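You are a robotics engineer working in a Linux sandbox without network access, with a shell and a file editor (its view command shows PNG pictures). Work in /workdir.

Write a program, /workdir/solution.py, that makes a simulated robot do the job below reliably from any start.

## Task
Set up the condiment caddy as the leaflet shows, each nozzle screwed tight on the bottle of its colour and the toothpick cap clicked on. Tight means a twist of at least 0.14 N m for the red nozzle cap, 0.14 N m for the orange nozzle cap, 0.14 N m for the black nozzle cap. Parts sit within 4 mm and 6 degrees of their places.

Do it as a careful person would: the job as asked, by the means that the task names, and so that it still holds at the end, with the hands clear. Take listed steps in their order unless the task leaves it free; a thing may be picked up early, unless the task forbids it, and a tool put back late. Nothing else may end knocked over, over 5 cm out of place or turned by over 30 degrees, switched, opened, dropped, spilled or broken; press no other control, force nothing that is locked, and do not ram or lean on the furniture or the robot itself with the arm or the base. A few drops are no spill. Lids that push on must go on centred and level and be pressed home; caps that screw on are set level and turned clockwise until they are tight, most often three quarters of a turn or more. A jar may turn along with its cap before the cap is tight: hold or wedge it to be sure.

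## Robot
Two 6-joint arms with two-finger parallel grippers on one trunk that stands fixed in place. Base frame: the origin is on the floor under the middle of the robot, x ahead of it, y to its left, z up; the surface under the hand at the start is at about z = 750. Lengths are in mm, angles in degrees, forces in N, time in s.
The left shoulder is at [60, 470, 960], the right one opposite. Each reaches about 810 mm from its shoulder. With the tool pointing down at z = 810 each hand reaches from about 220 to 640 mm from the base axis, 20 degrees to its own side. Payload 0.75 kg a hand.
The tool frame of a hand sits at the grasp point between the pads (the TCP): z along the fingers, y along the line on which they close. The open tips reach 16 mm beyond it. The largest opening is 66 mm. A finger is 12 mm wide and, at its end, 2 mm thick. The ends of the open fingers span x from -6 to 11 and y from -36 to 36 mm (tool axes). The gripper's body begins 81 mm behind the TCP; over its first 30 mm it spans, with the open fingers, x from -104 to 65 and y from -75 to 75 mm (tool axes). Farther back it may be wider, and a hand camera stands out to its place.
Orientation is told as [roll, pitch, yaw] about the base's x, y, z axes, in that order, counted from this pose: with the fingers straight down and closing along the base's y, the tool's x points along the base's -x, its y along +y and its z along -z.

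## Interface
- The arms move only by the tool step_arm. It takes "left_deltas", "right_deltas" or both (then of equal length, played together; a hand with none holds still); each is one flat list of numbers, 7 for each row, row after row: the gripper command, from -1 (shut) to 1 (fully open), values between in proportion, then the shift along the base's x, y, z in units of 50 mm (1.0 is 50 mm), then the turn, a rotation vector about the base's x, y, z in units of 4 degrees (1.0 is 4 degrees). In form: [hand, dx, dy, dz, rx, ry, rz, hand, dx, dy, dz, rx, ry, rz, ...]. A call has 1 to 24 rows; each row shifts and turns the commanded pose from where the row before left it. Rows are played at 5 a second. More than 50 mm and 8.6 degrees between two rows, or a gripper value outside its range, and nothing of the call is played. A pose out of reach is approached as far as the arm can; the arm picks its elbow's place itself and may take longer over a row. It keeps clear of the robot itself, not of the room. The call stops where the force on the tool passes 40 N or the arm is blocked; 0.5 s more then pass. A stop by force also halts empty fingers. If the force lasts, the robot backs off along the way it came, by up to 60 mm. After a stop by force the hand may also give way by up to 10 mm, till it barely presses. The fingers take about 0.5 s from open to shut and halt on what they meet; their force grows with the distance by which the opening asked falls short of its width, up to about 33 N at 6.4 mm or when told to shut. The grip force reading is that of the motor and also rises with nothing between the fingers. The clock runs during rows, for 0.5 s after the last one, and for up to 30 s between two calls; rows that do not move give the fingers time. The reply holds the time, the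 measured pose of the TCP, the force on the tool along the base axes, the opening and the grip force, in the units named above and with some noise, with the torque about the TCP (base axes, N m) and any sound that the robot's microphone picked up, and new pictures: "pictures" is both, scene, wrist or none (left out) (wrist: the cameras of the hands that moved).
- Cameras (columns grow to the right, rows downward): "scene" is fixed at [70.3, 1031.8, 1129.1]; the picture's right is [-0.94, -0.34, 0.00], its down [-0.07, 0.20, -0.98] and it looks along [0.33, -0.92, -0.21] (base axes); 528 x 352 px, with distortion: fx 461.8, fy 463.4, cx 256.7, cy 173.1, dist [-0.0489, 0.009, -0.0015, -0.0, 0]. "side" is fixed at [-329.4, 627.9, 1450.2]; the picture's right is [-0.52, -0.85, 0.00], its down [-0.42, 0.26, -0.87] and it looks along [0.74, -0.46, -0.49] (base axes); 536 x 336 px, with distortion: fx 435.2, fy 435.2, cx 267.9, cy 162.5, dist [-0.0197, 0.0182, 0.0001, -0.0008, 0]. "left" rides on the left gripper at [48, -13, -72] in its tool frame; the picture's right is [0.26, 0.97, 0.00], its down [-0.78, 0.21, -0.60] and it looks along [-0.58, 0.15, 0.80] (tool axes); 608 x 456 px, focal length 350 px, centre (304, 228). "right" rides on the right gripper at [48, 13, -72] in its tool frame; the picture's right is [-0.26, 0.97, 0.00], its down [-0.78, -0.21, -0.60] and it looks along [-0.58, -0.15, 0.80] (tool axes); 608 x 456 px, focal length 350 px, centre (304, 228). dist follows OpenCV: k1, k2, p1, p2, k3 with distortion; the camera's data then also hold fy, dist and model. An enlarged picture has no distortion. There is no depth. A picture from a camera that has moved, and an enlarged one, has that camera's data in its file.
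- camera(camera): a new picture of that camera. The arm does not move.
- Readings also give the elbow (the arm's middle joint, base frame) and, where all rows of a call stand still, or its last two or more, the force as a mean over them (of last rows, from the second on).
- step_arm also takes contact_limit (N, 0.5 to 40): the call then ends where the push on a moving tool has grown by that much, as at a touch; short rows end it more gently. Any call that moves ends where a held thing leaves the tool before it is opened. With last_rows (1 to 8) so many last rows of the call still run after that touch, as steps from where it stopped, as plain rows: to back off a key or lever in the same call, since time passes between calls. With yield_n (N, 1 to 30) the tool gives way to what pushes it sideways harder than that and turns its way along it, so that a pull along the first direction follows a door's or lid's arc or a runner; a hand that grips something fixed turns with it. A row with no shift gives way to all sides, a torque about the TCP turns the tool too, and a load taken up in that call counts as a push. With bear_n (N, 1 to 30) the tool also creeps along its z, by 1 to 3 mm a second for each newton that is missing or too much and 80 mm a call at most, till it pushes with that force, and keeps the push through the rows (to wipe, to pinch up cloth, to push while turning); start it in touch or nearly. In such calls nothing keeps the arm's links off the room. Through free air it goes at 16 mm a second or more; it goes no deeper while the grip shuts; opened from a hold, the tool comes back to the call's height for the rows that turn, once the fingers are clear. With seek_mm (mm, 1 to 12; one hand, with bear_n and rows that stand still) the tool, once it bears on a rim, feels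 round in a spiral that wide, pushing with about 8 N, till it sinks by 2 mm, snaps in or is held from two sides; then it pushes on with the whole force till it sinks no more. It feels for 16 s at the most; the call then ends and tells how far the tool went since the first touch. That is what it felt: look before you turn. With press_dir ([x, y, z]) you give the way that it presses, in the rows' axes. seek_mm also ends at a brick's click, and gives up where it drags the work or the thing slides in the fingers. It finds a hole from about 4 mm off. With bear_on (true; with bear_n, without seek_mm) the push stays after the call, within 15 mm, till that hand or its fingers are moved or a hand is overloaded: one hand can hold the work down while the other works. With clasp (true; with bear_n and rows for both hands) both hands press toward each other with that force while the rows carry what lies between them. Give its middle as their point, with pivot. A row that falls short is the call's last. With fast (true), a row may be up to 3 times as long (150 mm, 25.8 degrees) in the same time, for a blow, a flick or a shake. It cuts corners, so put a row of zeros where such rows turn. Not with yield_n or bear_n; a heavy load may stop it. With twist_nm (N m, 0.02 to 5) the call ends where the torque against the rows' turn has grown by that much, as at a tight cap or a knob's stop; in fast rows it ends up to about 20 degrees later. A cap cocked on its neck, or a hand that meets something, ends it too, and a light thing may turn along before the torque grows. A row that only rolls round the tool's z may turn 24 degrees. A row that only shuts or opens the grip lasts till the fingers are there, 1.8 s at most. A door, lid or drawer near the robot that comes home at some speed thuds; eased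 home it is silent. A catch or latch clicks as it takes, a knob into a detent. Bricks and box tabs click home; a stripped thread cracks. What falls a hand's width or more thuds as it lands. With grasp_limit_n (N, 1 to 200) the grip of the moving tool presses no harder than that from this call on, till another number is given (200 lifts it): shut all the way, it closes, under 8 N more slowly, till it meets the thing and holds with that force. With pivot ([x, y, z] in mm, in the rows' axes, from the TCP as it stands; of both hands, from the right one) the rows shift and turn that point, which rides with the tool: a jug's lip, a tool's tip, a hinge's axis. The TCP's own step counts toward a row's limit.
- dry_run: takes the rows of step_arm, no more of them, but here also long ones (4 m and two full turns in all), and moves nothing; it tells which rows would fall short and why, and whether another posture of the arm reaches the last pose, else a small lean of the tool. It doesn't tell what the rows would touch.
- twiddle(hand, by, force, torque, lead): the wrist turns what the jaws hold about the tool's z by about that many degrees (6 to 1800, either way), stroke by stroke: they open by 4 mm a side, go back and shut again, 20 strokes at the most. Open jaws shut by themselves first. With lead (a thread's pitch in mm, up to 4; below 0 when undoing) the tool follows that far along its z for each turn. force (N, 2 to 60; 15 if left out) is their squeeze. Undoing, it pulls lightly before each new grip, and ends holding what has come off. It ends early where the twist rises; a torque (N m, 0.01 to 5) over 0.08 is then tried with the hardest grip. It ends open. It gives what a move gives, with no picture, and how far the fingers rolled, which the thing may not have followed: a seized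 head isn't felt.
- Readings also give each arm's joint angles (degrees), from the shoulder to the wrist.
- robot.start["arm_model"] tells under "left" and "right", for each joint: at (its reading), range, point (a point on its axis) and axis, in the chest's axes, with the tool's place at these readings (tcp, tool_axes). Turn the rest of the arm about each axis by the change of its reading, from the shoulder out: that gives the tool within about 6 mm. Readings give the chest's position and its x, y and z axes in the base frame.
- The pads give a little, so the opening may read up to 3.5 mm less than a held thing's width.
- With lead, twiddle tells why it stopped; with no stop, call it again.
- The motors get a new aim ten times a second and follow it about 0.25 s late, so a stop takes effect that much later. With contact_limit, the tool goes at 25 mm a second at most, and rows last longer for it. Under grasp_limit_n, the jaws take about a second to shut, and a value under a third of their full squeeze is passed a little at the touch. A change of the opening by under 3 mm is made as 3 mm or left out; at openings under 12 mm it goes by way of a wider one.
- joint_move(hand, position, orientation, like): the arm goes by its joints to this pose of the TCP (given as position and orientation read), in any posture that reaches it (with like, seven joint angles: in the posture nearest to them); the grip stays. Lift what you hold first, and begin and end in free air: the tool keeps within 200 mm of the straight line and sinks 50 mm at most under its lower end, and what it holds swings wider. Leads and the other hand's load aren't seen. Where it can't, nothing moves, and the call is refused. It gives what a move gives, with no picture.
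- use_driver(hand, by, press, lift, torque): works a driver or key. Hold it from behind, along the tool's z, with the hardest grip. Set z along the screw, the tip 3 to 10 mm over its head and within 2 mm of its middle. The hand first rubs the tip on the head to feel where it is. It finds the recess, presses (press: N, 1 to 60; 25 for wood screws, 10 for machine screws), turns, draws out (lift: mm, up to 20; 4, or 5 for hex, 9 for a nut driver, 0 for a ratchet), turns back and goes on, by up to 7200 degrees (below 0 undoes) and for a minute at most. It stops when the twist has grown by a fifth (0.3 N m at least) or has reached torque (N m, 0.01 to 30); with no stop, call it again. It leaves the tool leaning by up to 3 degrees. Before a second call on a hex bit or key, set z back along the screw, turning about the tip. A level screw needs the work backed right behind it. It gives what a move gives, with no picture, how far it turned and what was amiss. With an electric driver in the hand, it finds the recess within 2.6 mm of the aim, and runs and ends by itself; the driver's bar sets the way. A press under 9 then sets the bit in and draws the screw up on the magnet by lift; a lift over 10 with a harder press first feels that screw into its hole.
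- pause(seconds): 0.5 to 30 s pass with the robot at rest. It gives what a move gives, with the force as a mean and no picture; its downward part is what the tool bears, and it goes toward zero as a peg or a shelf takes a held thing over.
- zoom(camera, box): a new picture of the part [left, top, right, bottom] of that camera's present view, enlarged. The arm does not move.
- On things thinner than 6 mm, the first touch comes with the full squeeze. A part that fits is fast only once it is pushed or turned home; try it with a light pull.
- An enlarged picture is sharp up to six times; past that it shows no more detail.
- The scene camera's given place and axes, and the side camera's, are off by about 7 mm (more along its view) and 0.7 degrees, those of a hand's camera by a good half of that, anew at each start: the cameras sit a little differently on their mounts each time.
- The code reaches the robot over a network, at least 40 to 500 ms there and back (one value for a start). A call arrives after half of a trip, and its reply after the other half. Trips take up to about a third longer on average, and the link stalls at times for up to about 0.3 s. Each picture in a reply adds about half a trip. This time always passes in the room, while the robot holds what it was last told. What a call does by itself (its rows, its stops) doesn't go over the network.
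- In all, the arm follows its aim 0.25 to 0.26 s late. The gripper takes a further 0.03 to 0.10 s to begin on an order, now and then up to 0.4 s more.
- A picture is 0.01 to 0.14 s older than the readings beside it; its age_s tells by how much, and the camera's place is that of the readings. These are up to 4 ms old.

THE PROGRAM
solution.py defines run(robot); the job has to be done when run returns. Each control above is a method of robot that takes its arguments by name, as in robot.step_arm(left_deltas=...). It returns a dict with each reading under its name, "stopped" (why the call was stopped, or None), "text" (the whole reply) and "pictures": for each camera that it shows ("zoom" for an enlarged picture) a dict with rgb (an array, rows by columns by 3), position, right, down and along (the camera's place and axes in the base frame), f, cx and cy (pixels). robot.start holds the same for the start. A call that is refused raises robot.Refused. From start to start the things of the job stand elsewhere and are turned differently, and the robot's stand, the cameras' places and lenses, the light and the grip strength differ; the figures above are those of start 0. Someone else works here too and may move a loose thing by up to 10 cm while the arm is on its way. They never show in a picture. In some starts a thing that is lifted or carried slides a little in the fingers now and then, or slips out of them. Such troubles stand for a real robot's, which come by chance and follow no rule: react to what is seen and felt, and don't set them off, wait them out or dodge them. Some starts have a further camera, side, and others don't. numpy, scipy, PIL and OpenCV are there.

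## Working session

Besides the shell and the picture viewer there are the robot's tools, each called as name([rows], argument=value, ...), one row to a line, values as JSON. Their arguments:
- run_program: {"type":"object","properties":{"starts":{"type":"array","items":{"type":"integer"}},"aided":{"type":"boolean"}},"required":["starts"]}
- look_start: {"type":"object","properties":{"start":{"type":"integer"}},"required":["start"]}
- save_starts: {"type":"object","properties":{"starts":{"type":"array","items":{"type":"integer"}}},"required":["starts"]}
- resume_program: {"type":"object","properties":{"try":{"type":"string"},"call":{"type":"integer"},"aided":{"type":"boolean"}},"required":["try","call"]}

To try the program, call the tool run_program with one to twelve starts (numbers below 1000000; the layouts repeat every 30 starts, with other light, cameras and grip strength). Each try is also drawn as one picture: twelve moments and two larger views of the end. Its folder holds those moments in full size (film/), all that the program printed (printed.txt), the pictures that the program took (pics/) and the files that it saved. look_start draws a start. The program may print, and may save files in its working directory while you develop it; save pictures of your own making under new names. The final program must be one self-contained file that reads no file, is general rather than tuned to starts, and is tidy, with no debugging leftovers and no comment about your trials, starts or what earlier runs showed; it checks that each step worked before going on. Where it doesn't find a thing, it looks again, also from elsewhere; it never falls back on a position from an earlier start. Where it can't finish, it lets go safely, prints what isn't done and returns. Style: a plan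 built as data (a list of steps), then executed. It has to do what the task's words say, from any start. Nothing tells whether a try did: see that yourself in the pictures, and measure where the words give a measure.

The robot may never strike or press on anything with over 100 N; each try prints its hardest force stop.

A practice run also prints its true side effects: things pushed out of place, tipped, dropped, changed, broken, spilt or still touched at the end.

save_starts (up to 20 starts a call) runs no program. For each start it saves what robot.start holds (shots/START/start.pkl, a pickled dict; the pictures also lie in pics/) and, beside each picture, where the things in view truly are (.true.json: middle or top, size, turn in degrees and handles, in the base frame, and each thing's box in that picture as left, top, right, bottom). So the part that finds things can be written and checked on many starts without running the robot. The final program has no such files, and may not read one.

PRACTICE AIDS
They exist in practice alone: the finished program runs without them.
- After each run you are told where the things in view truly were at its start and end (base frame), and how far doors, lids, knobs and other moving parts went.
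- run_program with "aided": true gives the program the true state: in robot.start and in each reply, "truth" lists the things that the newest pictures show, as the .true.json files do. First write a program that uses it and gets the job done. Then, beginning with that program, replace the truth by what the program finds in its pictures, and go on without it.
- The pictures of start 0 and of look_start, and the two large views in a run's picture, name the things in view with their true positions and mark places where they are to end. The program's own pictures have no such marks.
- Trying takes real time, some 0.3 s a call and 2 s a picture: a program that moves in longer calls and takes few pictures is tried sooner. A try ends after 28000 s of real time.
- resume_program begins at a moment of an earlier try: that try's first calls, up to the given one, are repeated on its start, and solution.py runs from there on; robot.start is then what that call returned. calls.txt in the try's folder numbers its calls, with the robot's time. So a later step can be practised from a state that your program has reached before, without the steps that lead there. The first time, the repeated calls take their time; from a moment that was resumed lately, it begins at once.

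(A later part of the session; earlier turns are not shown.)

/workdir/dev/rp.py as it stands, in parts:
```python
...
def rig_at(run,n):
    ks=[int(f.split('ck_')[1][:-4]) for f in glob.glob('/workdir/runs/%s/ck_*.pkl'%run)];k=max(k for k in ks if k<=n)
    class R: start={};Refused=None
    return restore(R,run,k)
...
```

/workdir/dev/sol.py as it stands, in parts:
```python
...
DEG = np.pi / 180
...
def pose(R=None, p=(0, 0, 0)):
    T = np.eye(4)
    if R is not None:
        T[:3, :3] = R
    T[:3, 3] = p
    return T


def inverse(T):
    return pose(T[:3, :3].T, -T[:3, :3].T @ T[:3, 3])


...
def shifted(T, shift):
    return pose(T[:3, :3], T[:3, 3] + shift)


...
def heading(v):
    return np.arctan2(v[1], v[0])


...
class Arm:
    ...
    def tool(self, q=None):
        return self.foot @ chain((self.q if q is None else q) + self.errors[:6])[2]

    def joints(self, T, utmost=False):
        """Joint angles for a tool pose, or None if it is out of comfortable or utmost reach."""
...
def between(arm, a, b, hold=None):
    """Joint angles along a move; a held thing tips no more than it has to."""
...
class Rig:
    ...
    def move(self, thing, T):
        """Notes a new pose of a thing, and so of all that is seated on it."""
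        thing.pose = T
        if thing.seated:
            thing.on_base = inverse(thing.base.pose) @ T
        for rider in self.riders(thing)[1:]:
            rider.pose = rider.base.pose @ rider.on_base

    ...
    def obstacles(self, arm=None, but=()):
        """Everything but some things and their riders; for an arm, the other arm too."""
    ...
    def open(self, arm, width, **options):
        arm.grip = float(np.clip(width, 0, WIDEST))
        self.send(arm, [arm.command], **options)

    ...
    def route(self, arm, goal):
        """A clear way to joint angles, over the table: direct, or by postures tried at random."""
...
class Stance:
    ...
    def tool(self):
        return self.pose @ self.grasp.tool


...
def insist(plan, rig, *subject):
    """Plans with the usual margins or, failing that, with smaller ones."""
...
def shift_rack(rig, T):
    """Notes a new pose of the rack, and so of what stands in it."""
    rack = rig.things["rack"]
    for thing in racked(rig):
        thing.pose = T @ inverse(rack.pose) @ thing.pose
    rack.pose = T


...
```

```bash
cd /workdir && cat src/85_fasten.py src/90_job.py src/00_head.py; cat dev/rp.py
```

```text
# ---------------------------------------------------------------- pressing home and screwing tight

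PITCH, THREAD = 4.0, 540  # mm for each turn, and degrees until a nozzle is down
SQUEEZE = 19  # N: fingers that grip no harder slip on a tight nozzle before its thread suffers
TIGHT = 0.18  # N m
PLAY = 4.5 * DEG  # how far a bottle can turn in its pocket


def press_home(rig, arm, point, forces):
    """Presses straight down, harder and harder, with a point on the tool; tells whether it clicked."""
    arm.aim, snaps = arm.q, rig.snaps
    for newtons in forces:
        arm.bear(point, newtons)
        if rig.play(arm, [arm.aim], 25, 2) or rig.snaps > snaps:
            break
    return rig.snaps > snaps


def sight_cap(rig, views, cap):
    """Looks at a cap on its neck; returns its pose as these views show it."""
    base = sight_standing(rig, views, cap.base)
    T = sight(rig, views, cap, freedom(0.8, 1.5, 1.2 * DEG))
    if T is None:
        return cap.pose
    rig.move(cap, cap.base.pose @ inverse(base) @ T)
    return T


def click(rig, cap):
    """Presses a cap that lies on its jar home with the fingertips."""
    top = cap.shape.high * UP
    pokes = [Grasp(pose(tool_axes(0, tilt * DEG), top) @ pose(p=(-PAD, 0, -TIP)), top, 0)
             for tilt in range(-60, 61, 10)]
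    found = stances(rig, cap, cap.pose, itertools.product(rig.arms, pokes), 10, (0,))
    if not found:
        raise Trouble(f"no way is found to press the {cap.name}")
    stance = min(found.values(), key=lambda stance: stance.cost)
    park(rig, rig.other(stance.arm))
    stance.arm.grip = 0
    if close_in(rig, stance.arm, cap, stance.pose, stance.grasp.tool, sight_cap) is not None:
        clicked = press_home(rig, stance.arm, (PAD, 0, TIP), (10, 16, 22, 27, 32))
        let_go(rig, stance.arm, 20)
        confirm(rig, [rig.snap(stance.arm)], cap)
        cap.fastened = cap.seated and (clicked or misfit(cap, cap.base.pose, cap.pose)[1] < -cap.sink / 2)


def askew(bottle):
    return wrap(heading(bottle.pose[:3, 0]) - heading(bottle.goal[:3, 0]), bottle.period)


def square_up(rig, arm, bottle):
    """Turns a bottle that has followed its nozzle back to stand square in its pocket."""
    rig.move(bottle, bottle.pose @ pose(rz(-PLAY - askew(bottle))))
    for _ in range(3):
        sight_standing(rig, [rig.snap(arm)], bottle)
        if abs(askew(bottle)) < 2.5 * DEG:
            return
        back = rz(np.clip(-0.75 * askew(bottle), -PLAY, PLAY))
        rig.glide(arm, turned(arm.tool(arm.aim), back, bottle.middle), 35, 1)
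        rig.move(bottle, bottle.pose @ pose(back))


def screw(rig, nozzle):
    """Turns a nozzle clockwise, stroke by stroke, until it is down and resists."""
    _, arm, tools = plan_strokes(rig, nozzle)
    if arm is None:
        raise Trouble(f"no way is found to turn the {nozzle.name}")
    planned, opening = nozzle.goal[:3, 3] - 3 * UP, nozzle.grips[0].width + 13

    def arc(T, steps, lead=0.0):
        path = [arm.joints(shifted(tool, T[:3, 3] - planned - k * lead * UP), True)
                for k, tool in enumerate(tools[:steps + 1])]
        if any(q is None for q in path):
            raise Trouble(f"the {arm.name} arm cannot reach")
        return path

    park(rig, rig.other(arm))
    arm.grip, most = opening, len(tools) - 1
    T = close_in(rig, arm, nozzle, np.eye(4), shifted(tools[-1], nozzle.pose[:3, 3] - planned), sight_cap)
    if T is None:
        return
    arm.learn(0.6)
    T, steps, firm = nozzle.pose, most, 0
    for _ in range(THREAD // (10 * most) + 7):
        if rig.play(arm, arc(T, steps)[::-1], 100, 2):
            raise Trouble(f"the {arm.name} hand was stopped at the {nozzle.name}")
        arm.learn(0.8)
        T = sight_cap(rig, [rig.snap(arm)], nozzle)
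        rig.settle(arm, arm.tool(arc(T, 0)[0]), -8 * tools[0][:3, 2], 1.6, tries=2)
        rig.open(arm, 0, grasp_limit_n=SQUEEZE)
        if not arm.holds(nozzle.grips[0].width):
            raise Lost(nozzle)
        left, before = THREAD - nozzle.turned, arm.tool()
        steps = int(np.clip(round(left / 10 + 2.5), 3, most))
        lead = PITCH / 360 * np.clip(left / steps, 0, 10)
        arm.bear((PAD, 0, 0), 2.5)
        resisted = rig.play(arm, arc(T, steps, lead)[1:], 100, 2, twist_nm=TIGHT)
        turn = -rotvec(arm.tool()[:3, :3] @ before[:3, :3].T)[2] / DEG
        nozzle.turned, steps = nozzle.turned + turn, int(np.clip(round(turn / 10), 0, most))
        twisted(rig, arm, nozzle, resisted)
        arm.push = np.zeros(6)
        T = shifted(T, -lead * steps * UP)
        rig.move(nozzle, shifted(nozzle.pose, -lead * steps * UP))
        firm += nozzle.turned > THREAD + (-15 if resisted else 10)
        if (firm > 1 and resisted) or firm > 2:
            square_up(rig, arm, nozzle.base)
            break
        rig.open(arm, opening)
    let_go(rig, arm, opening)
    sight_cap(rig, [rig.snap(arm)], nozzle)
    down = -misfit(nozzle, nozzle.base.pose, nozzle.pose)[1] / nozzle.sink
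    if down < 0.6:
        nozzle.turned = THREAD * max(0, down)
        raise Trouble(f"the {nozzle.name} has not gone down")
    nozzle.fastened = abs(askew(nozzle.base)) < PLAY


def twisted(*a):
    pass


# ---------------------------------------------------------------- the job

PLAN = [  # the leaflet's steps; the things of one step may come in any order
    ("back row", ["pot", "cup", "tissue box"]),
    ("lid on the pot", ["lid"]),
    ("front row", ["red bottle", "orange bottle", "black bottle", "jar"]),
    ("nozzles screwed on", ["red nozzle", "orange nozzle", "black nozzle"]),
    ("cap clicked on", ["jar cap"]),
    ("handle in its slot", ["handle"]),
    ("table number in the handle", ["card"]),
    ("chopsticks in the cup", ["chopsticks"]),
    ("empty rack left where it stood", ["rack"])]


def withdraw(rig, arm):
    """Opens an empty hand and takes it up and away."""
    arm.load = None
    if arm.grip < arm.opening + 3:
        rig.open(arm, arm.opening + 14)
    for way in (-STANDOFF * arm.tool()[:3, 2], 60 * UP):
        T = shifted(arm.tool(arm.aim), way)
        if T[2, 3] < TABLE + 260 and straight(arm, arm.tool(arm.aim), T) and rig.glide(arm, T):
            return


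def carry_on(rig, arm):
    """Takes what a hand holds to its seat, to the other hand, or to the table for a new grasp."""
    way = insist(plan_onward, rig, arm)
    if way is None:
        return put_away(rig, arm)
    _, kind, stance = way
    {"seat": seat, "table": put, "hands": hand_over}[kind](rig, arm.load, stance)


def recover(rig, trouble, bumped):
    """Gets ready to go on after something went wrong."""
    rig.unknown = NOT_YET_SEEN if rig.table is None else []
    for arm in rig.arms:
        arm.push = np.zeros(6)
        if arm.load is None or not arm.holds(arm.grasp.width):
            withdraw(rig, arm)
    if isinstance(trouble, Lost) and not rig.holder(trouble.thing):
        rig.forget(trouble.thing)
    if bumped:
        take_stock(rig)


def done(thing):
    if thing.shape is RACK:
        return thing.taken_from is None or (
            thing.pose is not None and distance(thing, thing.pose, thing.taken_from) < 25)
    return thing.seated and thing.due and (thing.fastened or not thing.sink)


def advance(rig, thing):
    """Makes the next move toward having a thing in its seat, and fast there."""
    arm = rig.holder(thing)
    lost = [other for other in (*thing.bases, thing) if other.pose is None]
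    laden = [other for other in rig.arms if other.load not in (None, thing)]
    if laden:
        put_away(rig, laden[0])
    elif lost:
        locate(rig, lost[0])
    elif thing.shape is RACK:
        slide(rig, thing, [thing.taken_from])
    elif not thing.due:
        advance(rig, thing.base)
    elif thing.seated:
        (screw if thing.shape is NOZZLE else click)(rig, thing)
    elif arm is None:
        fetch(rig, thing)
    else:
        carry_on(rig, arm)


def persist(rig, action, finished, patience=6, most=25):
    """Repeats an action until it has had its effect, recovering from troubles in between."""
    trouble, bumps, allowed = None, rig.bumps, rig.bumps + 3
    for _ in range(most):
        try:
            if trouble:
                bumped, bumps = rig.bumps > bumps, rig.bumps
                recover(rig, trouble, bumped)
            if finished() or patience == 0 or rig.bumps >= allowed:
                return
            trouble = None
            action()
        except Trouble as latest:
            print(f"Trouble: {latest}.")
            trouble, patience = latest, max(patience - 1, 0)
            rig.troubles += 1


def free_hands(rig):
    for arm in rig.arms:
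        persist(rig, lambda: put_away(rig, arm), lambda: arm.load is None, 2)


def inspect(rig, things):
    """Looks over the caddy for whether these things still are in their seats."""
    things = [thing for thing in things if thing.seated]
    views = views_around(rig, np.vstack([thing.dots(15) for thing in things]), 3, (280, 380)) if things else []
    for thing in things:
        if thing.pose is not None and thing.base.pose is not None:
            try:
                confirm(rig, views, thing)
            except Lost as lost:
                rig.forget(lost.thing)


def carry_out(rig, things):
    """Does one of the leaflet's steps."""
    things = [thing for thing in things if not done(thing)]
    if len(things) > 1 and all(thing.base.pose is not None and thing.pose is not None for thing in things):
        things = best_order(rig, things)
    for thing in things:
        if thing.due:
            persist(rig, lambda: advance(rig, thing), lambda: done(thing))
            free_hands(rig)


def draw_out(rig, thing):
    """Makes the next move toward having a thing in an open place on the table."""
    if rig.holder(thing):
        return put_away(rig, rig.holder(thing))
    if thing.pose is None:
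        return locate(rig, thing)
    stance = insist(plan_pick, rig, thing)
    if stance is None:
        return slide(rig, thing, nearer_places(rig, thing))
    take(rig, thing, stance)


def make_ready(rig, parts):
    """Draws out, while there still is room, any thing that the filled caddy would hem in."""
    for k, thing in enumerate(parts):
        def clear():
            return thing.pose is not None and not rig.holder(thing) and not hemmed_in(rig, thing, parts[:k])

        if thing.pose is not None:
            persist(rig, lambda: draw_out(rig, thing), clear, 4, 8)
            free_hands(rig)


def run(robot):
    rig = Rig(robot)
    steps = [(name, [rig.things[thing] for thing in things]) for name, things in PLAN]
    parts = [thing for _, things in steps for thing in things]
    persist(rig, lambda: look_round(rig), lambda: rig.table is not None, 3)
    for _ in range(3 if rig.table is not None else 0):
        make_ready(rig, [thing for thing in parts if not thing.seated])
        for _, things in steps:
            carry_out(rig, things)
        with contextlib.suppress(Trouble):
            inspect(rig, parts)
        if all(map(done, parts)) or rig.troubles > 15:
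            break
    for arm in rig.arms:
        with contextlib.suppress(Trouble):
            park(rig, arm)
    for name, things in steps:
        for thing in itertools.filterfalse(done, things):
            print(f"Not done: {name} ({thing.name}).")
"""Sets up the condiment caddy with two arms, guided by the hand cameras.

Lengths are in mm and angles in radians; a pose is a 4 x 4 matrix in the base frame.
"""
import contextlib
import copy
import functools
import itertools
import re
from dataclasses import dataclass, field

import cv2
import numpy as np
from scipy.ndimage import gaussian_filter
from scipy.optimize import least_squares
from scipy.spatial import ConvexHull
from scipy.spatial.distance import cdist
from scipy.spatial.transform import Rotation

DEG = np.pi / 180
TABLE = 750.0
UP = np.array([0.0, 0.0, 1.0])
RANDOM = np.random.default_rng(0)


class Trouble(Exception):
    """A step did not go as it should."""


class Lost(Trouble):
    """A thing is not where it was taken to be."""

    def __init__(self, thing):
        super().__init__(f"the {thing.name} is not where it should be")
        self.thing = thing


"""offline replay of a run's pictures"""
import os,glob,re,json,pickle
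os.chdir('/tmp')
from drops import *
def rig_at(run,n):
    ks=[int(f.split('ck_')[1][:-4]) for f in glob.glob('/workdir/runs/%s/ck_*.pkl'%run)];k=max(k for k in ks if k<=n)
    class R: start={};Refused=None
    return restore(R,run,k)
def pic(run,n):
    f=sorted([x for x in glob.glob('/workdir/runs/%s/pics/*.json'%run) if 'true' not in x and '/000_' not in x],key=lambda x:int(os.path.basename(x).split('_')[0]))[n-1];d=json.load(open(f));d['rgb']=cv2.imread(f[:-4]+'png')[:,:,::-1].copy();return f.split('_')[-1][:-5],d
def view_at(rig,run,n,opening=32,arm=None):
    name,p=pic(run,n)
    if arm is None: arm=[a for a in rig.arms if a.name==name][0]
    q=arm.joints_at(p);tool=arm.tool(q);v=View(p,tool@arm.mount,arm.fingers(tool,opening),arm.gain);v.arm,v.q=arm,q;return v
def lines(run,pat):
    return [(int(l.split()[0]),l.rstrip()) for l in open('/workdir/runs/%s/log.txt'%run) if re.search(pat,l)]
```

```bash
cd /workdir && cat src/30_arm.py src/65_search.py; cat dev/full.py
```

```text
# ---------------------------------------------------------------- the arms

UPPER_ARM, FOREARM, HAND = np.array([59.55, 0.0, 300.0]), 300.0, 199.8
LONGEST = 594.0  # from shoulder to wrist
NEAREST = 130.0  # x of the tool, clear of the robot's own body
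TOOL_DOWN = np.diag([-1.0, 1.0, -1.0])
WRIST_TO_TOOL = np.array([[0, 0, 1.0], [0, 1, 0], [-1, 0, 0]])
JOINT_LOW = np.array([-110, -70, 25, -150, 16, -168]) * DEG
JOINT_HIGH = np.array([110, 68.5, 150, 150, 120, 168]) * DEG
JOINT_RESERVE = np.array([5, 1.2, 3, 10, 2.5, 4]) * DEG
JOINT_ENDS = np.array([[-174, -103, 14, -174, -104, -174.5], [174, 70.5, 177, 174, 125.5, 174.5]]) * DEG
STIFFNESS = np.array([300, 300, 300, 70, 70, 70]) * 1e3  # N mm per radian
FRICTION = np.array([0.1, 0.85, 0.38, 0.15, 0.2, 0.2]) * DEG
WEIGHTS = np.array([15.9, 1.5, 3.2, 270, 260])  # N at elbow, wrist and tool; N mm along its x and y
WIDEST = 66.0
PAD, TIP = 2.75, 16.0  # x of the pads' middle and z of their tips, in the tool's axes

FINGER_SECTIONS = np.array([  # z, x from, x to, y from, y to: in the tool's axes, when shut
    [16, -2, 7.5, 0, 2], [-33, -23, 18.5, 3.9, 27], [-48, -29, 28, 5, 28], [-70, -22, 20, 5.5, 28]])
FINGERS = [Shape([np.vstack([box(s[1:3], side * s[3:5], s[:1]) for s in FINGER_SECTIONS])], step=99)
           for side in (1, -1)]
PALM = Shape([box((-24, 22), (-79, 79), (-105, -61)), box((-116, 64), (-31, 31), (-144, -92)),
              box((-40, 40), (-40, 40), (-240, -100))], step=999)


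def finger_points():
    points = []
    for z in (16, 11, 5, -2, -10, -19, -28, -38, -48, -59):
        x0, x1, y0, y1 = (np.interp(-z, -FINGER_SECTIONS[:, 0], s) for s in FINGER_SECTIONS.T[1:])
        xs = np.linspace(min(x0, -3.3), max(x1, 8.8), 3 if z > -15 else 5)
        points.append(box(xs, (y0, y1), [z]))
    return np.vstack(points)


FINGER_POINTS = finger_points()
HAND_BALLS = np.vstack([np.c_[centres, np.full(len(centres), radius)] for centres, radius in [
    (box((-11, 9), np.linspace(-66, 66, 8), (-74, -92)), 13),
    (box((48,), (-13, 13), (-80,)), 15), (box((28, 48), (-10, 10), (-100,)), 16),
    (box((-102, -86, -70), (-17, 0, 17), (-106, -130)), 14), (box((-48,), (-12, 12), (-135,)), 18),
    (box((0,), (0,), (-130, -165, -200)), 44)]])
FINGERS_END = 2 * len(FINGER_POINTS)
LINK_SHARES = np.array([[1 - t, t] for t in np.arange(1, 7) / 6] + [[0, t] for t in (0.8, 0.6, 0.4)])


def hand_balls(T, opening):
    finger = FINGER_POINTS + [0, opening / 2, 0]
    return (apply(T, np.vstack([finger, finger * [1, -1, 1], HAND_BALLS[:, :3]])),
            np.r_[np.zeros(FINGERS_END), HAND_BALLS[:, 3]])


def chain(q):
    """Elbow, wrist and tool pose, from the shoulder, for six joint angles."""
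    upper = rz(q[0]) @ ry(q[1])
    fore = upper @ ry(q[2] - np.pi / 2)
    hand = fore @ rx(q[3]) @ ry(q[4]) @ rx(q[5])
    elbow = upper @ UPPER_ARM
    wrist = elbow + FOREARM * fore[:, 0]
    return elbow, wrist, pose(hand @ WRIST_TO_TOOL, wrist + HAND * hand[:, 0])


def unchain(T):
    """The joint angles that put the tool at a pose from the shoulder, or as near as they can."""
    wrist = T[:3, 3] - HAND * T[:3, 2]
    a, b, span = norm(UPPER_ARM), FOREARM, min(norm(wrist), LONGEST + 11)
    rise = np.arcsin(unit(wrist)[2])
    upper = rise + np.arccos(np.clip((a * a + span * span - b * b) / (2 * a * span), -1, 1))
    fore = rise - np.arccos(np.clip((b * b + span * span - a * a) / (2 * b * span), -1, 1))
    shoulder = np.arctan2(UPPER_ARM[2], UPPER_ARM[0]) - upper
    M = (rz(heading(wrist)) @ ry(-fore)).T @ T[:3, :3] @ WRIST_TO_TOOL.T
    return np.array([heading(wrist), shoulder, np.pi / 2 - fore - shoulder,
                     np.arctan2(M[1, 0], -M[2, 0]), np.arccos(np.clip(M[0, 0], -1, 1)),
                     np.arctan2(M[0, 1], M[0, 2])])


def camera_pose(picture):
    axes = np.array([picture["right"], picture["down"], picture["along"]]).T
    return pose(Rotation.from_matrix(axes).as_matrix(), picture["position"])


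class Arm:
    """One arm: its readings, and how its true pose differs from them.

    Joint angles are always as read; tool and camera poses are the true ones.
    """

    def __init__(self, name, start):
        self.name = name
        self.shoulder = np.add(start["chest position"], start["arm_model"][name]["point"][1])
        self.side = np.sign(self.shoulder[1])
        self.read(start)
        self.picture = start["pictures"][name]
        self.given_mount = inverse(self.reading) @ camera_pose(self.picture)
        self.set_errors(np.zeros(18))
        self.restart()
        self.gain = np.ones(3, np.float32)
        self.grip, self.straining = WIDEST, False
        self.load = self.hold = self.grasp = None

    def read(self, reply):
        roll, pitch, yaw = np.array(reply[self.name + "_orientation"]) * DEG
        self.reading = pose(rz(yaw) @ ry(pitch) @ rx(roll) @ TOOL_DOWN,
                            reply[self.name + "_position"])
        self.q = unchain(shifted(self.reading, -self.shoulder))
        self.opening = reply[self.name + "_opening"]

    def restart(self):
        """Takes the arm to be at rest where it was told to be, as it is after a stop."""
        self.aim = self.q
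        self.bias, self.sense, self.push = np.zeros((3, 6))
        self.command = self.command_for(self.q)

    def sag(self, q):
        """How far the arm's own weight turns its soft joints."""
        heights = np.array([[elbow[2], wrist[2], T[2, 3], T[2, 0], T[2, 1] * self.side]
                            for elbow, wrist, T in map(chain, q + 1e-4 * np.eye(7, 6))])
        return (heights[6] - heights[:6]) @ WEIGHTS / 1e-4 / STIFFNESS

    def command_for(self, q):
        """Takes a new aim; returns a command that makes up for the joints' sag and friction."""
        self.sense = np.clip(self.sense + (q - self.aim) / (0.1 * DEG), -1, 1)
        self.aim = q
        T = chain(q - self.sag(q) + self.push + self.sense * FRICTION)[2]
        q = unchain(pose(rot(self.bias[3:]) @ T[:3, :3], T[:3, 3] + self.bias[:3]))
        return shifted(chain(np.clip(q, *JOINT_ENDS))[2], self.shoulder)

    def learn(self, gain=1.0):
        """Corrects later commands by how far the tool has come to rest from its aim."""
        aimed, reached = chain(self.aim)[2], chain(self.q)[2]
        shift, turn = aimed[:3, 3] - reached[:3, 3], rotvec(aimed[:3, :3] @ reached[:3, :3].T)
        self.bias = self.bias + gain * np.r_[shift.clip(-30, 30), turn.clip(-4 * DEG, 4 * DEG)]
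        self.aim = self.q

    def bear(self, point, newtons):
        """Sets the soft joints' commands so that a point on the tool presses straight down."""
        heights = [apply(self.tool(self.aim + step), point)[2] for step in 1e-4 * np.eye(7, 6)]
        self.push = newtons * (heights[6] - heights[:6]) / 1e-4 / STIFFNESS

    def set_errors(self, errors):
        """Offsets of the joints, of the camera's mount and of the arm's foot."""
        self.errors = errors
        self.mount = self.given_mount @ pose(rot(errors[9:12]), errors[6:9])
        self.foot = pose(rot(errors[15:18]), self.shoulder + errors[12:15])
        self.from_foot = inverse(self.foot)

    def tool(self, q=None):
        return self.foot @ chain((self.q if q is None else q) + self.errors[:6])[2]

    def joints(self, T, utmost=False):
        """Joint angles for a tool pose, or None if it is out of comfortable or utmost reach."""
        local, utmost = self.from_foot @ T, utmost or self.straining
        if norm(local[:3, 3] - HAND * local[:3, 2]) > LONGEST + 6 * utmost:
            return None
        q = unchain(local) - self.errors[:6]
        room = np.minimum(q - JOINT_LOW, JOINT_HIGH - q - np.maximum(self.errors[:6], 0))
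        return q if (room + JOINT_RESERVE * utmost > 0).all() else None

    def shoulder_pace(self, q):
        """How far the shoulder may rise in a row: near full stretch, its lag reads as a large force."""
        slack = max(LONGEST + 8 - norm(chain(q)[1]), 6)
        return 0.066 * DEG * slack * (1 if self.load else 2.5)

    def joints_at(self, picture):
        tool = camera_pose(picture) @ inverse(self.given_mount)
        return unchain(shifted(tool, -self.shoulder))

    def frame(self, points):
        """The part of the hand's picture that shows some points."""
        view = View(self.picture, self.tool() @ self.mount)
        pixels = view.project(points)[0]
        low, high = pixels.min(axis=0), pixels.max(axis=0)
        half = view.size / 2 * np.clip(((high - low + 40) / view.size).max(), 0.33, 1)
        middle = np.clip((low + high) / 2, half, view.size - half)
        return [int(x) for x in np.r_[middle - half, middle + half]]

    def balls(self, q, opening):
        """Centres and radii of balls that cover the arm, the fingers' first."""
        elbow, wrist, T = chain(q + self.errors[:6])
        centres, radii = hand_balls(T, opening)
        links = LINK_SHARES @ np.array([wrist, elbow])
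        return apply(self.foot, np.vstack([centres, links])), np.r_[radii, np.full(len(links), 45)]

    def holds(self, width):
        """Whether the fingers stand as they do on a thing of this width."""
        return max(width - 5.5, 0.25) < self.opening < width + 4

    def fingers(self, T, opening):
        return [(shape, T @ pose(p=(0, side * opening / 2, 0)))
                for shape, side in zip(FINGERS, (1, -1))]


# ---------------------------------------------------------------- looking for things

SURE = 0.22


def survey(rig, views, count=6):
    """Adds views of those parts of the table that have been seen least."""
    cells = box(np.arange(220, 790, 40), np.arange(-560, 430, 40), [TABLE + 20])

    def shows(view):
        pixels, depth = view.project(cells)
        seen = view.inside(pixels, 20) & (depth > 0) & view.clear(cells)
        return seen * np.minimum(1, 430 / norm(cells - view.camera[:3, 3])) ** 3

    for arm in [arm for arm in rig.arms if arm.load is None]:
        park(rig, rig.other(arm))
        views.append(rig.snap(arm))
        choices = []
        for target in RANDOM.permutation(cells[cells[:, 1] * arm.side > -150])[:120]:
            choices += [(q, shows(views[-1].taken_at(q))) for q in viewpoints(rig, arm, target, (290, 420), 1)]
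        known = sum(map(shows, views))
        chosen = []
        for _ in range(count):
            q, seen = max(choices, key=lambda choice: choice[1] @ (1 + known) ** -2.0)
            choices = [choice for choice in choices if abs(choice[0] - q).max() > 12 * DEG]
            chosen.append(q)
            known = known + seen
        for q in sorted(chosen, key=lambda q: q[0] * arm.side):
            views.append(view_from(rig, arm, q))


def views_around(rig, points, count, distances=(230, 360), facing=None):
    """Views of some points, which may face some way, from different sides; so many by each free hand."""
    target, placed = (points.min(axis=0) + points.max(axis=0)) / 2, rig.placed()
    views, known = [], np.zeros(len(points))

    def merit(choice):
        _, eye, seen = choice
        apart = min([1] + [angle(eye - target, view.camera[:3, 3] - target) for view in views])
        return (0.05 + (seen / (1 + known)).mean()) * apart

    def sees(eye):
        square = 1 if facing is None else np.clip(1.5 * facing @ unit(eye - target), 0, 1)
        return unhidden(points, eye, placed) * square

    for arm in [arm for arm in rig.arms if arm.load is None]:
        park(rig, rig.other(arm))
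        choices = [(q, eye, sees(eye))
                   for q in viewpoints(rig, arm, target, distances, 30)
                   for eye in [(arm.tool(q) @ arm.mount)[:3, 3]]]
        for _ in range(min(count, len(choices))):
            q, _, seen = max(choices, key=merit)
            views.append(view_from(rig, arm, q))
            known += seen
    return views


def near_seat(thing, T, reach):
    """Whether a pose is about over the thing's seat."""
    return (thing.base is not None and thing.base.pose is not None
            and norm(T[:2, 3] - thing.goal[:2, 3]) < reach)


def recognise_card(rig, views):
    """Finds the card beside the handle, and with it the rack in which both stand."""
    handle, card, rack = (rig.things[name] for name in ("handle", "card", "rack"))
    places = [P @ inverse(HANDLE_IN_RACK) @ CARD_IN_RACK for P in handle.variants(handle.pose)]
    merit, T = best_supported(rig, views, card, places, 3)
    if merit > SURE / 3:
        card.pose, rack.pose, rack.confirmed = T, T @ inverse(CARD_IN_RACK), True


def note(rig, views, thing, T):
    """Notes where a thing was found, and what follows from that."""
    rig.move(thing, T)
    if thing.shape is LEAFLET:
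        rig.room[LEAFLET_STAND] = T @ inverse(pose(LEAFLET_LEAN))
    if thing.shape is HANDLE and rig.things["card"].taken_from is None and T[2, 2] > 0.999:
        recognise_card(rig, views)


def recognise(rig, views, thing):
    """Notes where the views show a thing as it is at the start; tells whether they do."""
    merit, T = detect(rig, views, thing, thing.rests)
    if thing.shape is LEAFLET and T is not None and merit < 0.35:
        beside = [T @ pose(p=(x, 0, 0)) for x in range(-160, 161, 20)]
        merit, T = best_supported(rig, views, thing, beside, 12)
    if merit > SURE * (0.5 if thing.shape is LEAFLET else 1):
        note(rig, views, thing, T)
    return thing.pose is not None


def look_round(rig):
    """Calibrates the arms and finds all things."""
    views = calibrate(rig)
    for _ in range(3):
        survey(rig, views)
        rig.table = table_corners(views)
        rig.room[WALL] = pose(p=(0, min(-600, rig.table[0][1]), 0))
        missing = [thing for thing in rig.things.values()
                   if thing.pose is None and not recognise(rig, views, thing)]
        if not any(thing.grips for thing in missing):
            break
    rig.unknown = []


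def on_table(thing, T):
    return shifted(T, (TABLE - apply(T, thing.shape.corners)[:, 2].min()) * UP)


def rested(thing, T):
    """The pose in which a thing would lie or stand if it sank from here onto the table."""
    ups = [P[2, :3] for rest in (*thing.rests, *thing.falls) for P in thing.variants(rest)]
    up = T[:3, :3] @ max(ups, key=lambda up: up @ T[2, :3])
    return on_table(thing, turned(T, swing(up, UP), apply(T, thing.shape.middle)))


def trace(rig, views, thing, near, reach, likely):
    """The merit and pose with which a thing that fell or was pushed is best seen around a point."""
    area = near[:2] - reach - thing.shape.radius / 2, near[:2] + reach + thing.shape.radius / 2
    best = better(best_supported(rig, views, thing, likely),
                  detect(rig, views, thing, (*thing.rests, *thing.falls), area))
    if not thing.grips or (best[0] > 0.5 and best[1][2, 2] > 0.999):
        return best
    leaning = tumbles(rig, views, thing, area)
    leaning += [shifted(best[1], z * UP) for z in (0, 8, 18, 32) if best[0]]
    free = best_supported(rig, views, thing, leaning, 4.5, 1, False)
    sunk = [rested(thing, T) for T in (free[1], *leaning[:4]) if T is not None]
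    return better(best, best_supported(rig, views, thing, sunk, 5, 1), free)


def end_faces(thing):
    """Points on a thing's foot and on its top, and the way that each faces."""
    half, height = thing.shape.high[1], thing.shape.high[2]
    disc = np.vstack([ring(0, half * share)[::4] for share in (0.2, 0.35, 0.5, 0.65)])
    return [(disc, -UP), (disc + height * UP, UP)]


def openness(views, thing, T, others):
    """Above 0 if the end that is open at this pose looks less even than a closed one would."""
    evidence = 0.01 * T[2, 2]
    for disc, normal in end_faces(thing):
        points, shades = apply(T, disc), []
        for view in views:
            (rgb,), (seen,) = view.colours(points[None])
            seen &= view.clear(points, others)
            if seen.mean() > 0.8 and T[:3, :3] @ normal @ unit(view.camera[:3, 3] - points[0]) > 0.3:
                shades.append(norm(np.log(rgb[seen] + 15).std(axis=0)))
        if shades:
            open_end = disc[0, 2] == thing.hollow[0]
            evidence += np.log((np.median(shades) + 0.01) / thing.hollow[1]) * (1 if open_end else -1)
    return evidence


def right_way_round(rig, views, thing, T):
    """This pose, or one with much the same outline that the views bear out better."""
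    others = rig.placed([thing])
    if thing.hollow and openness(views, thing, T, others) < 0:
        return T @ pose(rx(np.pi), thing.shape.high * UP)
    if thing.telltale is None or (T[2, 2] > 0.9 and thing.shape is not TISSUE_BOX):
        return T
    (points, mistakes), colour = thing.telltale, next(iter(thing.paint))
    best = max([T, *(T @ M for M in mistakes)], key=lambda P: 0.01 * P[2, 2] + vote(
        views, apply(P, points)[None], colour, others)[0].mean())
    return T if best is T else better((0.0, best), best_supported(rig, views, thing, [best], 3))[1]


def look_closer(rig, views, thing, T):
    """Adds close views of a thing's likely pose, of its ends too; returns what they bear out."""
    rig.move(thing, T)
    dots = thing.dots(20)
    points, facing = [dots], [np.tile(UP, (len(dots), 1))]
    for disc, normal in end_faces(thing) if thing.hollow else ():
        points.append(apply(T, disc[::4]))
        facing.append(np.tile(T[:3, :3] @ normal, (len(disc[::4]), 1)))
    middle, size = thing.middle, thing.shape.radius
    try:
        views += views_around(rig, np.vstack(points), 3, (170 + size, 250 + size), np.vstack(facing))
    finally:
        thing.pose = None
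    return trace(rig, views, thing, middle, 40, [T])


def locate(rig, thing):
    """Looks for a thing again: around where it was last seen, then on the whole table."""
    if thing.searches == 3:
        raise Trouble(f"the {thing.name} stays lost")
    views, best, last = [], (0.0, None), thing.last_seen
    for reach in (130, 220, None) if last is not None else (None,):
        if last is not None:
            near = np.r_[apply(last, thing.shape.middle)[:2], TABLE]
            wary = box((-130, 130), (-130, 130), (0, min(thing.shape.high[2], 125)))
            rig.unknown = [(Shape([wary], step=999), pose(p=near))]
        if reach is None:
            survey(rig, views)
            found = detect(rig, views, thing, (*thing.rests, *thing.falls))
        else:
            around = near + box((-0.6, 0, 0.6), (-0.6, 0, 0.6), [15 / reach]) * reach
            views += views_around(rig, around, 3, (130 + reach, 230 + reach))
            likely = [last, thing.taken_from, thing.goal if near_seat(thing, last, 25) else None]
            found = trace(rig, views, thing, near, reach, [T for T in likely if T is not None])
        if found[0] > SURE / 2 and not (found[0] > 0.45 and found[1][2, 2] > 0.999):
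            found = look_closer(rig, views, thing, found[1])
        rig.unknown, best = [], better(best, found)
        if best[0] > 0.3:
            break
    if best[0] < SURE:
        thing.searches += 1
        raise Trouble(f"the {thing.name} is not to be found")
    note(rig, views, thing, right_way_round(rig, views, thing, best[1]))
    thing.confirmed = last is not None and distance(thing, thing.pose, last) < 5
    if near_seat(thing, thing.pose, 9) and abs(thing.pose[2, 3] - thing.goal[2, 3]) < 9:
        check_seat(rig, views, thing)


def take_stock(rig):
    """Looks over the table for whether the loose things still are where they were."""
    views = []
    survey(rig, views, 4)
    for thing in rig.things.values():
        if thing.grips and thing.pose is not None and not thing.seated and not rig.holder(thing):
            if clearest(views, thing, thing.pose, rig.placed([thing]), 1) and best_supported(
                    rig, views, thing, [thing.pose])[0] < SURE / 2:
                rig.forget(thing)
                locate(rig, thing)


from wrap import *
def whole(robot,resume=None,limit=6,only=None):
    install()
    if only: sol.PLAN=[(n,[t for t in ts if t in only]) for n,ts in sol.PLAN if set(ts)&set(only)]
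    def looked(r,dt,rig):
        out=[]
        for n,t in rig.things.items():
            if t.pose is None: out.append(n+' MISSING')
            elif n in S.truth:
                e=sol.distance(t,t.pose,getattr(rig,'fix',np.eye(4))@tp(n))
                if e>4: out.append('%s off %.0f'%(n,e))
        log('LOOKED',rig.table[0],out,'%.0fs cpu'%dt);checkpoint(rig,'survey')
    def calibrated(r,dt,rig,*a):
        if 'caddy' in S.truth: rig.fix=rig.things['caddy'].pose@inverse(tp('caddy'))
        log('CALIBRATED',len(r),'%.0fs cpu'%dt,getattr(rig,'fix',np.eye(4))[:3,3].round(1),[(a.errors[:6]/DEG).round(1) for a in rig.arms])
    hook('look_round',looked);hook('calibrate',calibrated)
    hook('free_hands',lambda r,dt,rig:checkpoint(rig,''))
    hook('best_order',lambda r,dt,rig,ts:log('ORDER',[t.name for t in r],'%.0fs'%dt))
    hook('inspect',before=lambda rig,t:log('INSPECT'))
    hook('put_away',before=lambda rig,a:log('PUT AWAY'))
    hook('take_stock',before=lambda rig:log('STOCK'))
    S.troubles=0
    def troubled(rig,e,b):
        S.troubles+=1
        if S.troubles>=limit or S.t>3000: raise RuntimeError('dev abort')
    hook('recover',before=troubled)
    hook('slide',lambda r,dt,rig,t,g:log('SLID',t.name,t.pose[:2,3].round(),'home %.0f'%distance(t,t.pose,t.taken_from) if t.taken_from is not None else ''),before=lambda rig,t,g:log('SLIDE',t.name,t.pose[:2,3].round(),g[0][:2,3].round()))
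    hook('square_up',lambda r,dt,rig,a,b:log('SQUARED %.1f'%(askew(b)/DEG),rel(b)))
    if resume:
        rig=restore(robot,*resume);S.rig=rig;real=sol.Rig
        for k in('bumps','snaps'): setattr(rig,k,getattr(rig,k,0))
        sol.Rig=lambda r:rig
    sol.run(Spy(robot))
```

```bash
cd /workdir/dev && cat > t1.py <<'E'
from rp import *
rig=rig_at('036_start33',644)
for a in rig.arms: print(a.name,a.load and a.load.name,(a.q/DEG).round(),a.tool()[:3,3].round())
print([ (n,t.pose[:3,3].round()) for n,t in rig.things.items() if t.pose is not None])
E
OMP_NUM_THREADS=1 python3 t1.py; ls ../runs/036_start33 | grep -v '^v' | head -50; grep -n "PLAN handle\|SLID\|CHECKPOINT" ../runs/036_start33/log.txt | tail -5; cat wrap.py | head -130
```

```text
left None [-43.  44.  61.  -5.  44.  10.] [526.  35. 877.]
right None [  4. -17. 107.   5.  92.   0.] [ 328. -436. 1070.]
[('caddy', array([526., -98., 750.])), ('leaflet', array([ 688., -286.,  752.])), ('handle', array([675., 199., 758.])), ('card', array([632., 225., 758.])), ('rack', array([675., 199., 750.])), ('red bottle', array([ 584., -188.,  758.])), ('orange bottle', array([ 574., -122.,  758.])), ('black bottle', array([563., -57., 758.])), ('tissue box', array([471., -26., 758.])), ('jar', array([553.,   9., 758.])), ('pot', array([ 499., -196.,  758.])), ('lid', array([ 499., -196.,  804.])), ('cup', array([ 485., -121.,  758.])), ('jar cap', array([552.,   8., 812.])), ('chopsticks', array([ 368., -250.,  764.])), ('red nozzle', array([ 584., -188.,  866.])), ('orange nozzle', array([ 573., -122.,  867.])), ('black nozzle', array([563., -58., 867.]))]
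calls.txt
ck_144.pkl
ck_164.pkl
ck_183.pkl
ck_201.pkl
ck_221.pkl
ck_243.pkl
ck_264.pkl
ck_314.pkl
ck_395.pkl
ck_489.pkl
ck_582.pkl
ck_623.pkl
ck_90.pkl
drop_pot_125.pkl
drop_red-bottle_293.pkl
film
film.png
log.txt
pics
printed.txt
raw.pkl
solution.py
463: 582  1148  CHECKPOINT 
504: 623  1220  CHECKPOINT 
505: 623  1220  SLIDE rack [675. 199.] [652. 202.]
513: 634  1237  SLID rack [653. 202.] home 39
514: 634  1237  PLAN handle 5.7 L tilt 60 z101 x45 w12 op 32 at [655. 199. 758.] lean 0 seat L tilt 60 z101 x45 w12 op 15 at [526. -98. 758.] lean 0 0s
"""development wrapper: logs calls, truth against belief, checkpoints"""
import sol,exp,pickle,time,functools,traceback,sys
from exp import *
LOG=open('log.txt','w');S=type('S',(),{})();S.n=0;S.t=0;S.truth={};S.shots=[];S.rig=None;S.depth=0;S.views=[];S.k=0;S.age={};S.held=set()
def log(*a): print('%4d %5.0f'%(S.n,S.t),' '*S.depth,*a,file=LOG,flush=True)
class Spy:
    def __init__(s,robot): s.r=robot;s.start=robot.start;s.Refused=robot.Refused;S.truth.update({NAMES.get(o['name'],o['name']):o for o in robot.start.get('truth',[])})
    def __getattr__(s,name):
        f=getattr(s.r,name)
        def g(**k):
            r=f(**k);S.n+=1;S.t=r.get('time',S.t)
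            S.fresh={NAMES.get(o['name'],o['name']):o for o in r.get('truth',[])}
            if S.rig: S.held|={a.load.name for a in S.rig.arms if a.load}
            for n,o in S.fresh.items():
                p=S.truth.get(n);S.age[n]=S.n
                if p and n not in S.held and (norm(np.subtract(o['centre'],p['centre']))>(2.5 if n=='caddy' else 5) or abs(o['tilt']-p['tilt'])>6): log('MOVED',n,p['centre'],p['tilt'],'->',o['centre'],o['tilt'])
                if S.rig and n in S.rig.things and not S.rig.holder(S.rig.things[n]): S.held.discard(n)
            S.truth.update(S.fresh)
            extra=[l for l in r['text'].split('\n') if l and not l.startswith(('left_','right_','time','chest','truth','picture','new pic','stops so far','stopped in','left joints allow','right joints allow'))]
            if r.get('stopped') or (extra and name not in('camera','zoom')) or 'heard' in r['text']: log('!!',(r.get('stopped') or '')[:110],[e[:110] for e in extra])
            return r
        return g
def tp(n): return tpose(S.truth[n]) if n in S.truth else None
def rel(t):
    A,B=tp(t.base.name),tp(t.name)
    if A is None or B is None: return ''
    L=inverse(A@t.seat)@B;return 'true off seat %s tilt %.1f yaw %.1f'%(L[:3,3].round(1),S.truth[t.name]['tilt'],wrap(heading(L[:3,0]),t.period or 2*np.pi)/DEG)
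def hook(name,after=None,before=None,owner=sol):
    f=getattr(owner,name)
    def g(*a,**k):
        if before: before(*a,**k)
        t0=time.process_time();S.depth+=1
        try: r=f(*a,**k)
        except Trouble as e: S.depth-=1;log(name,'raised',e);raise
        S.depth-=1
        if after: after(r,time.process_time()-t0,*a,**k)
        return r
    setattr(owner,name,g)
def st(s): return '%s tilt %.0f z%.0f x%.0f w%.0f op %.0f at %s lean %.0f'%(s.arm.name[0].upper(),s.grasp.tilt/DEG,s.grasp.point[2],s.grasp.point[0],s.grasp.width,s.opening,s.pose[:3,3].round(),angle(s.pose[:3,2],UP)/DEG)
def state(rig,arm):
    r=rig.reply;return 'miss %s F %s M %s op %.1f'%((arm.tool()[:3,3]-arm.tool(arm.aim)[:3,3]).round(1),r[arm.name+'_wrist_force'],r[arm.name+'_wrist_torque'],arm.opening)
def save_view(keep=0):
    while len(S.views)>keep:
        v=S.views.pop(0)
        if v.items: cv2.imwrite('v%03d.jpg'%v.k,overlay(v,v.items)[:,:,::-1],[1,88])
def install(deep=True):
    hook('plan_transfer',lambda r,dt,rig,t:log('NO PLAN',t.name,'%.0fs'%dt) if r is None else log('PLAN',t.name,'%.1f'%r[0],st(r[2]),r[1],st(r[3]),'%.0fs'%dt))
    hook('plan_onward',lambda r,dt,rig,a:log('ONWARD',a.load.name,*((r[1],st(r[2]),'%.1f'%r[2].cost) if r else ['NONE']),'%.0fs'%dt))
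    hook('recognise',lambda r,dt,rig,v,t,*a:log('recognise',t.name,r,r and t.middle.round(),'true',S.truth.get(t.name,{}).get('centre')) if not r or t.last_seen is not None else None)
    hook('locate',before=lambda rig,t:log('LOCATE',t.name))
    hook('recover',before=lambda rig,e,b:log('RECOVER',e,b))
    hook('check_seat',lambda r,dt,rig,v,t:log('CHECK',t.name,t.seated,np.round(np.array(misfit(t,t.base.pose,t.pose))/[1,1,DEG],1),rel(t)))
    hook('shut_on',lambda r,dt,rig,a,t,g,T:log('shut',t.name,state(rig,a)))
    hook('settle',lambda r,dt,rig,a,*x,**k:log('settled',r.round(1)),owner=sol.Rig)
    hook('wiggle',lambda r,dt,rig,a,T,x:log('wiggled',x,'h %.1f'%height_over(a,T),state(rig,a)))
    hook('lower',lambda r,dt,rig,a,T,h,x:log('lowered',h,r,'h %.1f'%height_over(a,T),state(rig,a)))
    hook('line_up',lambda T,dt,rig,a,w,l:T is None or log('lined',np.round(np.array(misfit(a.load,T@a.hold@inverse(a.load.seat),a.load.pose))/[1,1,DEG],1),rel(a.load)))
    hook('watch',lambda r,dt,rig,a:log('watch',r and ((r.tool()@r.mount)[:3,3]-a.load.middle).round(),'%.1fs'%dt))
    hook('press_home',lambda r,dt,rig,a,p,f:log('pressed',r,state(rig,a)))
    hook('sight_cap',lambda r,dt,rig,v,t:log('cap',np.round(np.array(misfit(t,t.base.pose,t.pose))/[1,1,DEG],1),rel(t),t.shape is NOZZLE and 'bottle %.1f true %s'%(askew(t.base)/DEG,rel(t.base)[-5:])))
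    hook('plan_strokes',lambda r,dt,rig,t:log('STROKES',t.name,'%.1f'%r[0],r[1] and (r[1].name,len(r[2])*10-10,round(angle(r[2][0][:3,2],-UP)/DEG)),'%.1fs'%dt))
    hook('twisted',lambda r,dt,rig,a,t,k:log('twisted %.0f'%t.turned,k and k[16:75],'M6 %.2f'%(np.array(rig.reply[a.name+'_wrist_torque'])@a.reading[:3,2]/a.reading[2,2]),state(rig,a)))
    hook('let_go',before=lambda rig,a,*o:log('let go',state(rig,a)))
    hook('play',lambda r,dt,rig,a,p,speed=80,*x,**k:log('play',speed,state(rig,a)) if speed<=25 else None,owner=sol.Rig)
    S.raw=[]
    def sent(r,dt,rig,a,cs,**k): S.rig=rig;S.raw.append(dict(n=S.n,arm=a.name,cmd=np.array([unchain(shifted(T,-a.shoulder)) for T in cs]),q=a.q,aim=a.aim,F=rig.reply[a.name+'_wrist_force']+rig.reply[a.name+'_wrist_torque'],load=a.load and a.load.name,stop=r,bias=a.bias,sense=a.sense))
    hook('send',sent,owner=sol.Rig)
    def snapped(v,dt,rig,arm,*a): save_view(4);S.k+=1;v.items=[];v.k=S.k;S.views.append(v)
    hook('snap',snapped,owner=sol.Rig)
    ofit=sol.fit;osight=sol.sight
    def sight(rig,views,t,spread):
        last=[]
        def fit(*a,**k): last.append(ofit(*a,**k));return last[-1]
        sol.fit=fit;old=t.pose
        try: return osight(rig,views,t,spread)
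        finally:
            sol.fit=ofit;f=max(last,key=lambda f:f.support);tr=S.truth.get(t.name) if S.age.get(t.name,-9)>S.n-len(views)*3 else None
            for v in views:
                if hasattr(v,'items'): v.items.append((t.shape,f.pose))
            log('v'+','.join('%03d'%getattr(v,'k',0) for v in views),t.name,' '.join('%.2f/%d'%(x.support,x.amount) for x in last),'d',(apply(f.pose,t.shape.middle)-apply(old,t.shape.middle)).round(1),(rotvec(f.pose[:3,:3]@old[:3,:3].T)/DEG).round(1),'err',tr and (apply(f.pose,t.shape.middle*UP)-apply(getattr(rig,'fix',np.eye(4)),tr['centre'])).round(1))
    sol.sight=sight
    oload=sol.sight_load
    def sight_load(rig,views,arm):
        last=[];t=arm.load;old=t.pose
        def fit(*a,**k): last.append(ofit(*a,**k));return last[-1]
        sol.fit=fit;r=oload(rig,views,arm);sol.fit=ofit;tr=S.truth.get(t.name) if S.age.get(t.name,-9)>S.n-len(views)*3 else None
        for v in views:
            if hasattr(v,'items'): v.items.append((t.shape,t.pose))
        log('v'+','.join('%03d'%getattr(v,'k',0) for v in views),'held',t.name,r,'%.2f/%d'%(last[0].support,last[0].amount),len(last)>1 and '%.2f'%max(f.support for f in last[1:]),'d',(t.middle-apply(old,t.shape.middle)).round(1),(rotvec(t.pose[:3,:3]@old[:3,:3].T)/DEG).round(1),'err',tr and (apply(t.pose,t.shape.middle*UP)-apply(getattr(rig,'fix',np.eye(4)),tr['centre'])).round(1),'op',arm.opening)
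        return r
    sol.sight_load=sight_load
def checkpoint(rig,tag):
    keep=rig.robot,rig.reply;rig.robot=None;rig.reply={k:v for k,v in rig.reply.items() if k!='pictures'}
    shapes={id(v):k for k,v in vars(sol).items() if isinstance(v,sol.Shape)}
    class P(pickle.Pickler):
        def persistent_id(s,o): return shapes.get(id(o)) if isinstance(o,sol.Shape) else None
    P(open('ck_%d.pkl'%S.n,'wb')).dump((rig,S.truth));rig.robot,rig.reply=keep;log('CHECKPOINT',tag)
def restore(robot,run,n):
    class U(pickle.Unpickler):
        def persistent_load(s,k): return getattr(sol,k)
    rig,tr=U(open('/workdir/runs/%s/ck_%d.pkl'%(run,n),'rb')).load();S.truth=tr;rig.robot=Spy(robot);S.n=n
    new=catalogue()
    for a in rig.arms: a.straining=False
    rig.reply.setdefault('text','')
    rig.things.setdefault('rack',new['rack'])
    for k,t in rig.things.items():
        for f in vars(new[k]):
            if f not in('pose','seated','last_seen','base','fastened','confirmed','on_base','taken_from','turned','searches') or not hasattr(t,f): setattr(t,f,getattr(new[k],f))
    return rig
def quick(robot,run):
    """reuses a stored calibration and survey"""
    from dt import prep
    rig0,views,tr=prep(run);d=pickle.load(open(f'/workdir/runs/{run}/survey.pkl','rb'))
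    rig=sol.Rig(Spy(robot));rig.fix=d['caddy']@inverse(d['truth']['caddy']);rig.table=rig0.table;rig.unknown=[]
    for a,e,v in zip(rig.arms,d['errors'],(views[8],views[0])): a.set_errors(e);a.gain=v.gain
    for n,T in tr.items():
        if n!='card': rig.things[n].pose=T
    for n in('card','leaflet'): sol.recognise(rig,views,rig.things[n],rig.things[n].rests)
    return rig
def which(robot):
    p=np.array(robot.start['left_position']+robot.start['right_position'])
    return min(RUNS,key=lambda r:norm(p-np.array((lambda s:s['left_position']+s['right_position'])(pickle.load(open('/workdir/shots/%s/start.pkl'%r.split('start')[1],'rb'))))))
def guarded(f):
    def g(robot):
        t0=time.time()
        try: f(robot)
        except Exception: log(traceback.format_exc());print(traceback.format_exc()[-90:])
        pickle.dump(getattr(S,'raw',[]),open('raw.pkl','wb'))
        save_view();print('%d calls %.0f s sim %.0f s real %.0f s cpu'%(S.n,S.t,time.time()-t0,time.process_time()))
    return g
```

```bash
cd /workdir/dev && cat > t1.py <<'E'
from rp import *
import pickle
rig=rig_at('036_start33',644)
raw=pickle.load(open('/workdir/runs/036_start33/raw.pkl','rb'))
for r in raw[-8:]: print(r['n'],r['arm'],(r['q']/DEG).round(1),(r['aim']/DEG).round(1),r['load'])
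rack=rig.things['rack'];h=rig.things['handle']
T=rack.pose.copy();T[:2,3]=(654.5,200);shift_rack(rig,T)
way=insist(plan_transfer,rig,h);print(way[0],way[1],st(way[2]),st(way[3]))
arm=way[2].arm;g=way[2].grasp
r=[r for r in raw if r['n']<=645][-1]
arm.q=r['q'];arm.aim=r['aim'];arm.load,arm.grasp,arm.hold=h,g,inverse(g.tool);arm.opening=11.5;arm.grip=0
rig.move(h,arm.tool()@arm.hold);print(h.pose[:3,3], heading(h.pose[:3,0])/DEG)
w=insist(plan_onward,rig,arm);print(w[1],st(w[2]))
for hh in (h.depth+50,h.depth+25):
    q=arm.joints(shifted(w[2].tool,hh*UP),True);print(hh,q is not None and (q/DEG).round(), q is not None and rig.gap(arm,q,rig.obstacles(arm),11.5,h,arm.hold), rig.gap(arm,arm.aim,rig.obstacles(arm),11.5,h,arm.hold))
    t=time.time();p=rig.route(arm,q);print(p and len(p),time.time()-t)
    print(between(arm,arm.aim,q,arm.hold) is None, [ round(rig.gap(arm,x,rig.obstacles(arm),11.5,h,arm.hold)) for x in between(arm,arm.aim,q)])
E
OMP_NUM_THREADS=1 python3 t1.py
```

```text
641 left [-45.3  65.1  38.   62.   74.4  77.9] [-45.4  65.2  38.6  62.2  74.8  77.7] None
642 left [-45.6  65.3  38.4  62.1  75.2  77.7] [-45.4  65.2  38.6  62.2  74.8  77.7] None
643 left [-45.6  65.3  38.4  62.5  74.8  78.2] [-45.4  65.2  38.6  62.2  74.8  77.7] None
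644 left [-45.6  62.6  38.3  61.5  76.6  80.6] [-45.5  62.5  38.   61.7  76.3  80.5] handle
646 right [  4.3 -17.6 106.5   4.6  92.    0.4] [  4.  -16.8 106.    3.7  92.1  -0.3] None
647 right [  4.3 -17.6 106.5   4.6  92.    0.4] [  4.  -16.8 106.    3.7  92.1  -0.3] None
648 right [  4.3 -17.6 106.4   4.6  92.    0.4] [  4.  -16.8 106.    3.7  92.1  -0.3] None
649 right [  4.3 -17.6 106.4   4.6  92.    0.4] [  4.  -16.8 106.    3.7  92.1  -0.3] NoneTraceback (most recent call last):
  File "/workdir/dev/t1.py", line 8, in <module>
    way=insist(plan_transfer,rig,h);print(way[0],way[1],st(way[2]),st(way[3]))
                                          ~~~^^^
TypeError: 'NoneType' object is not subscriptable
```

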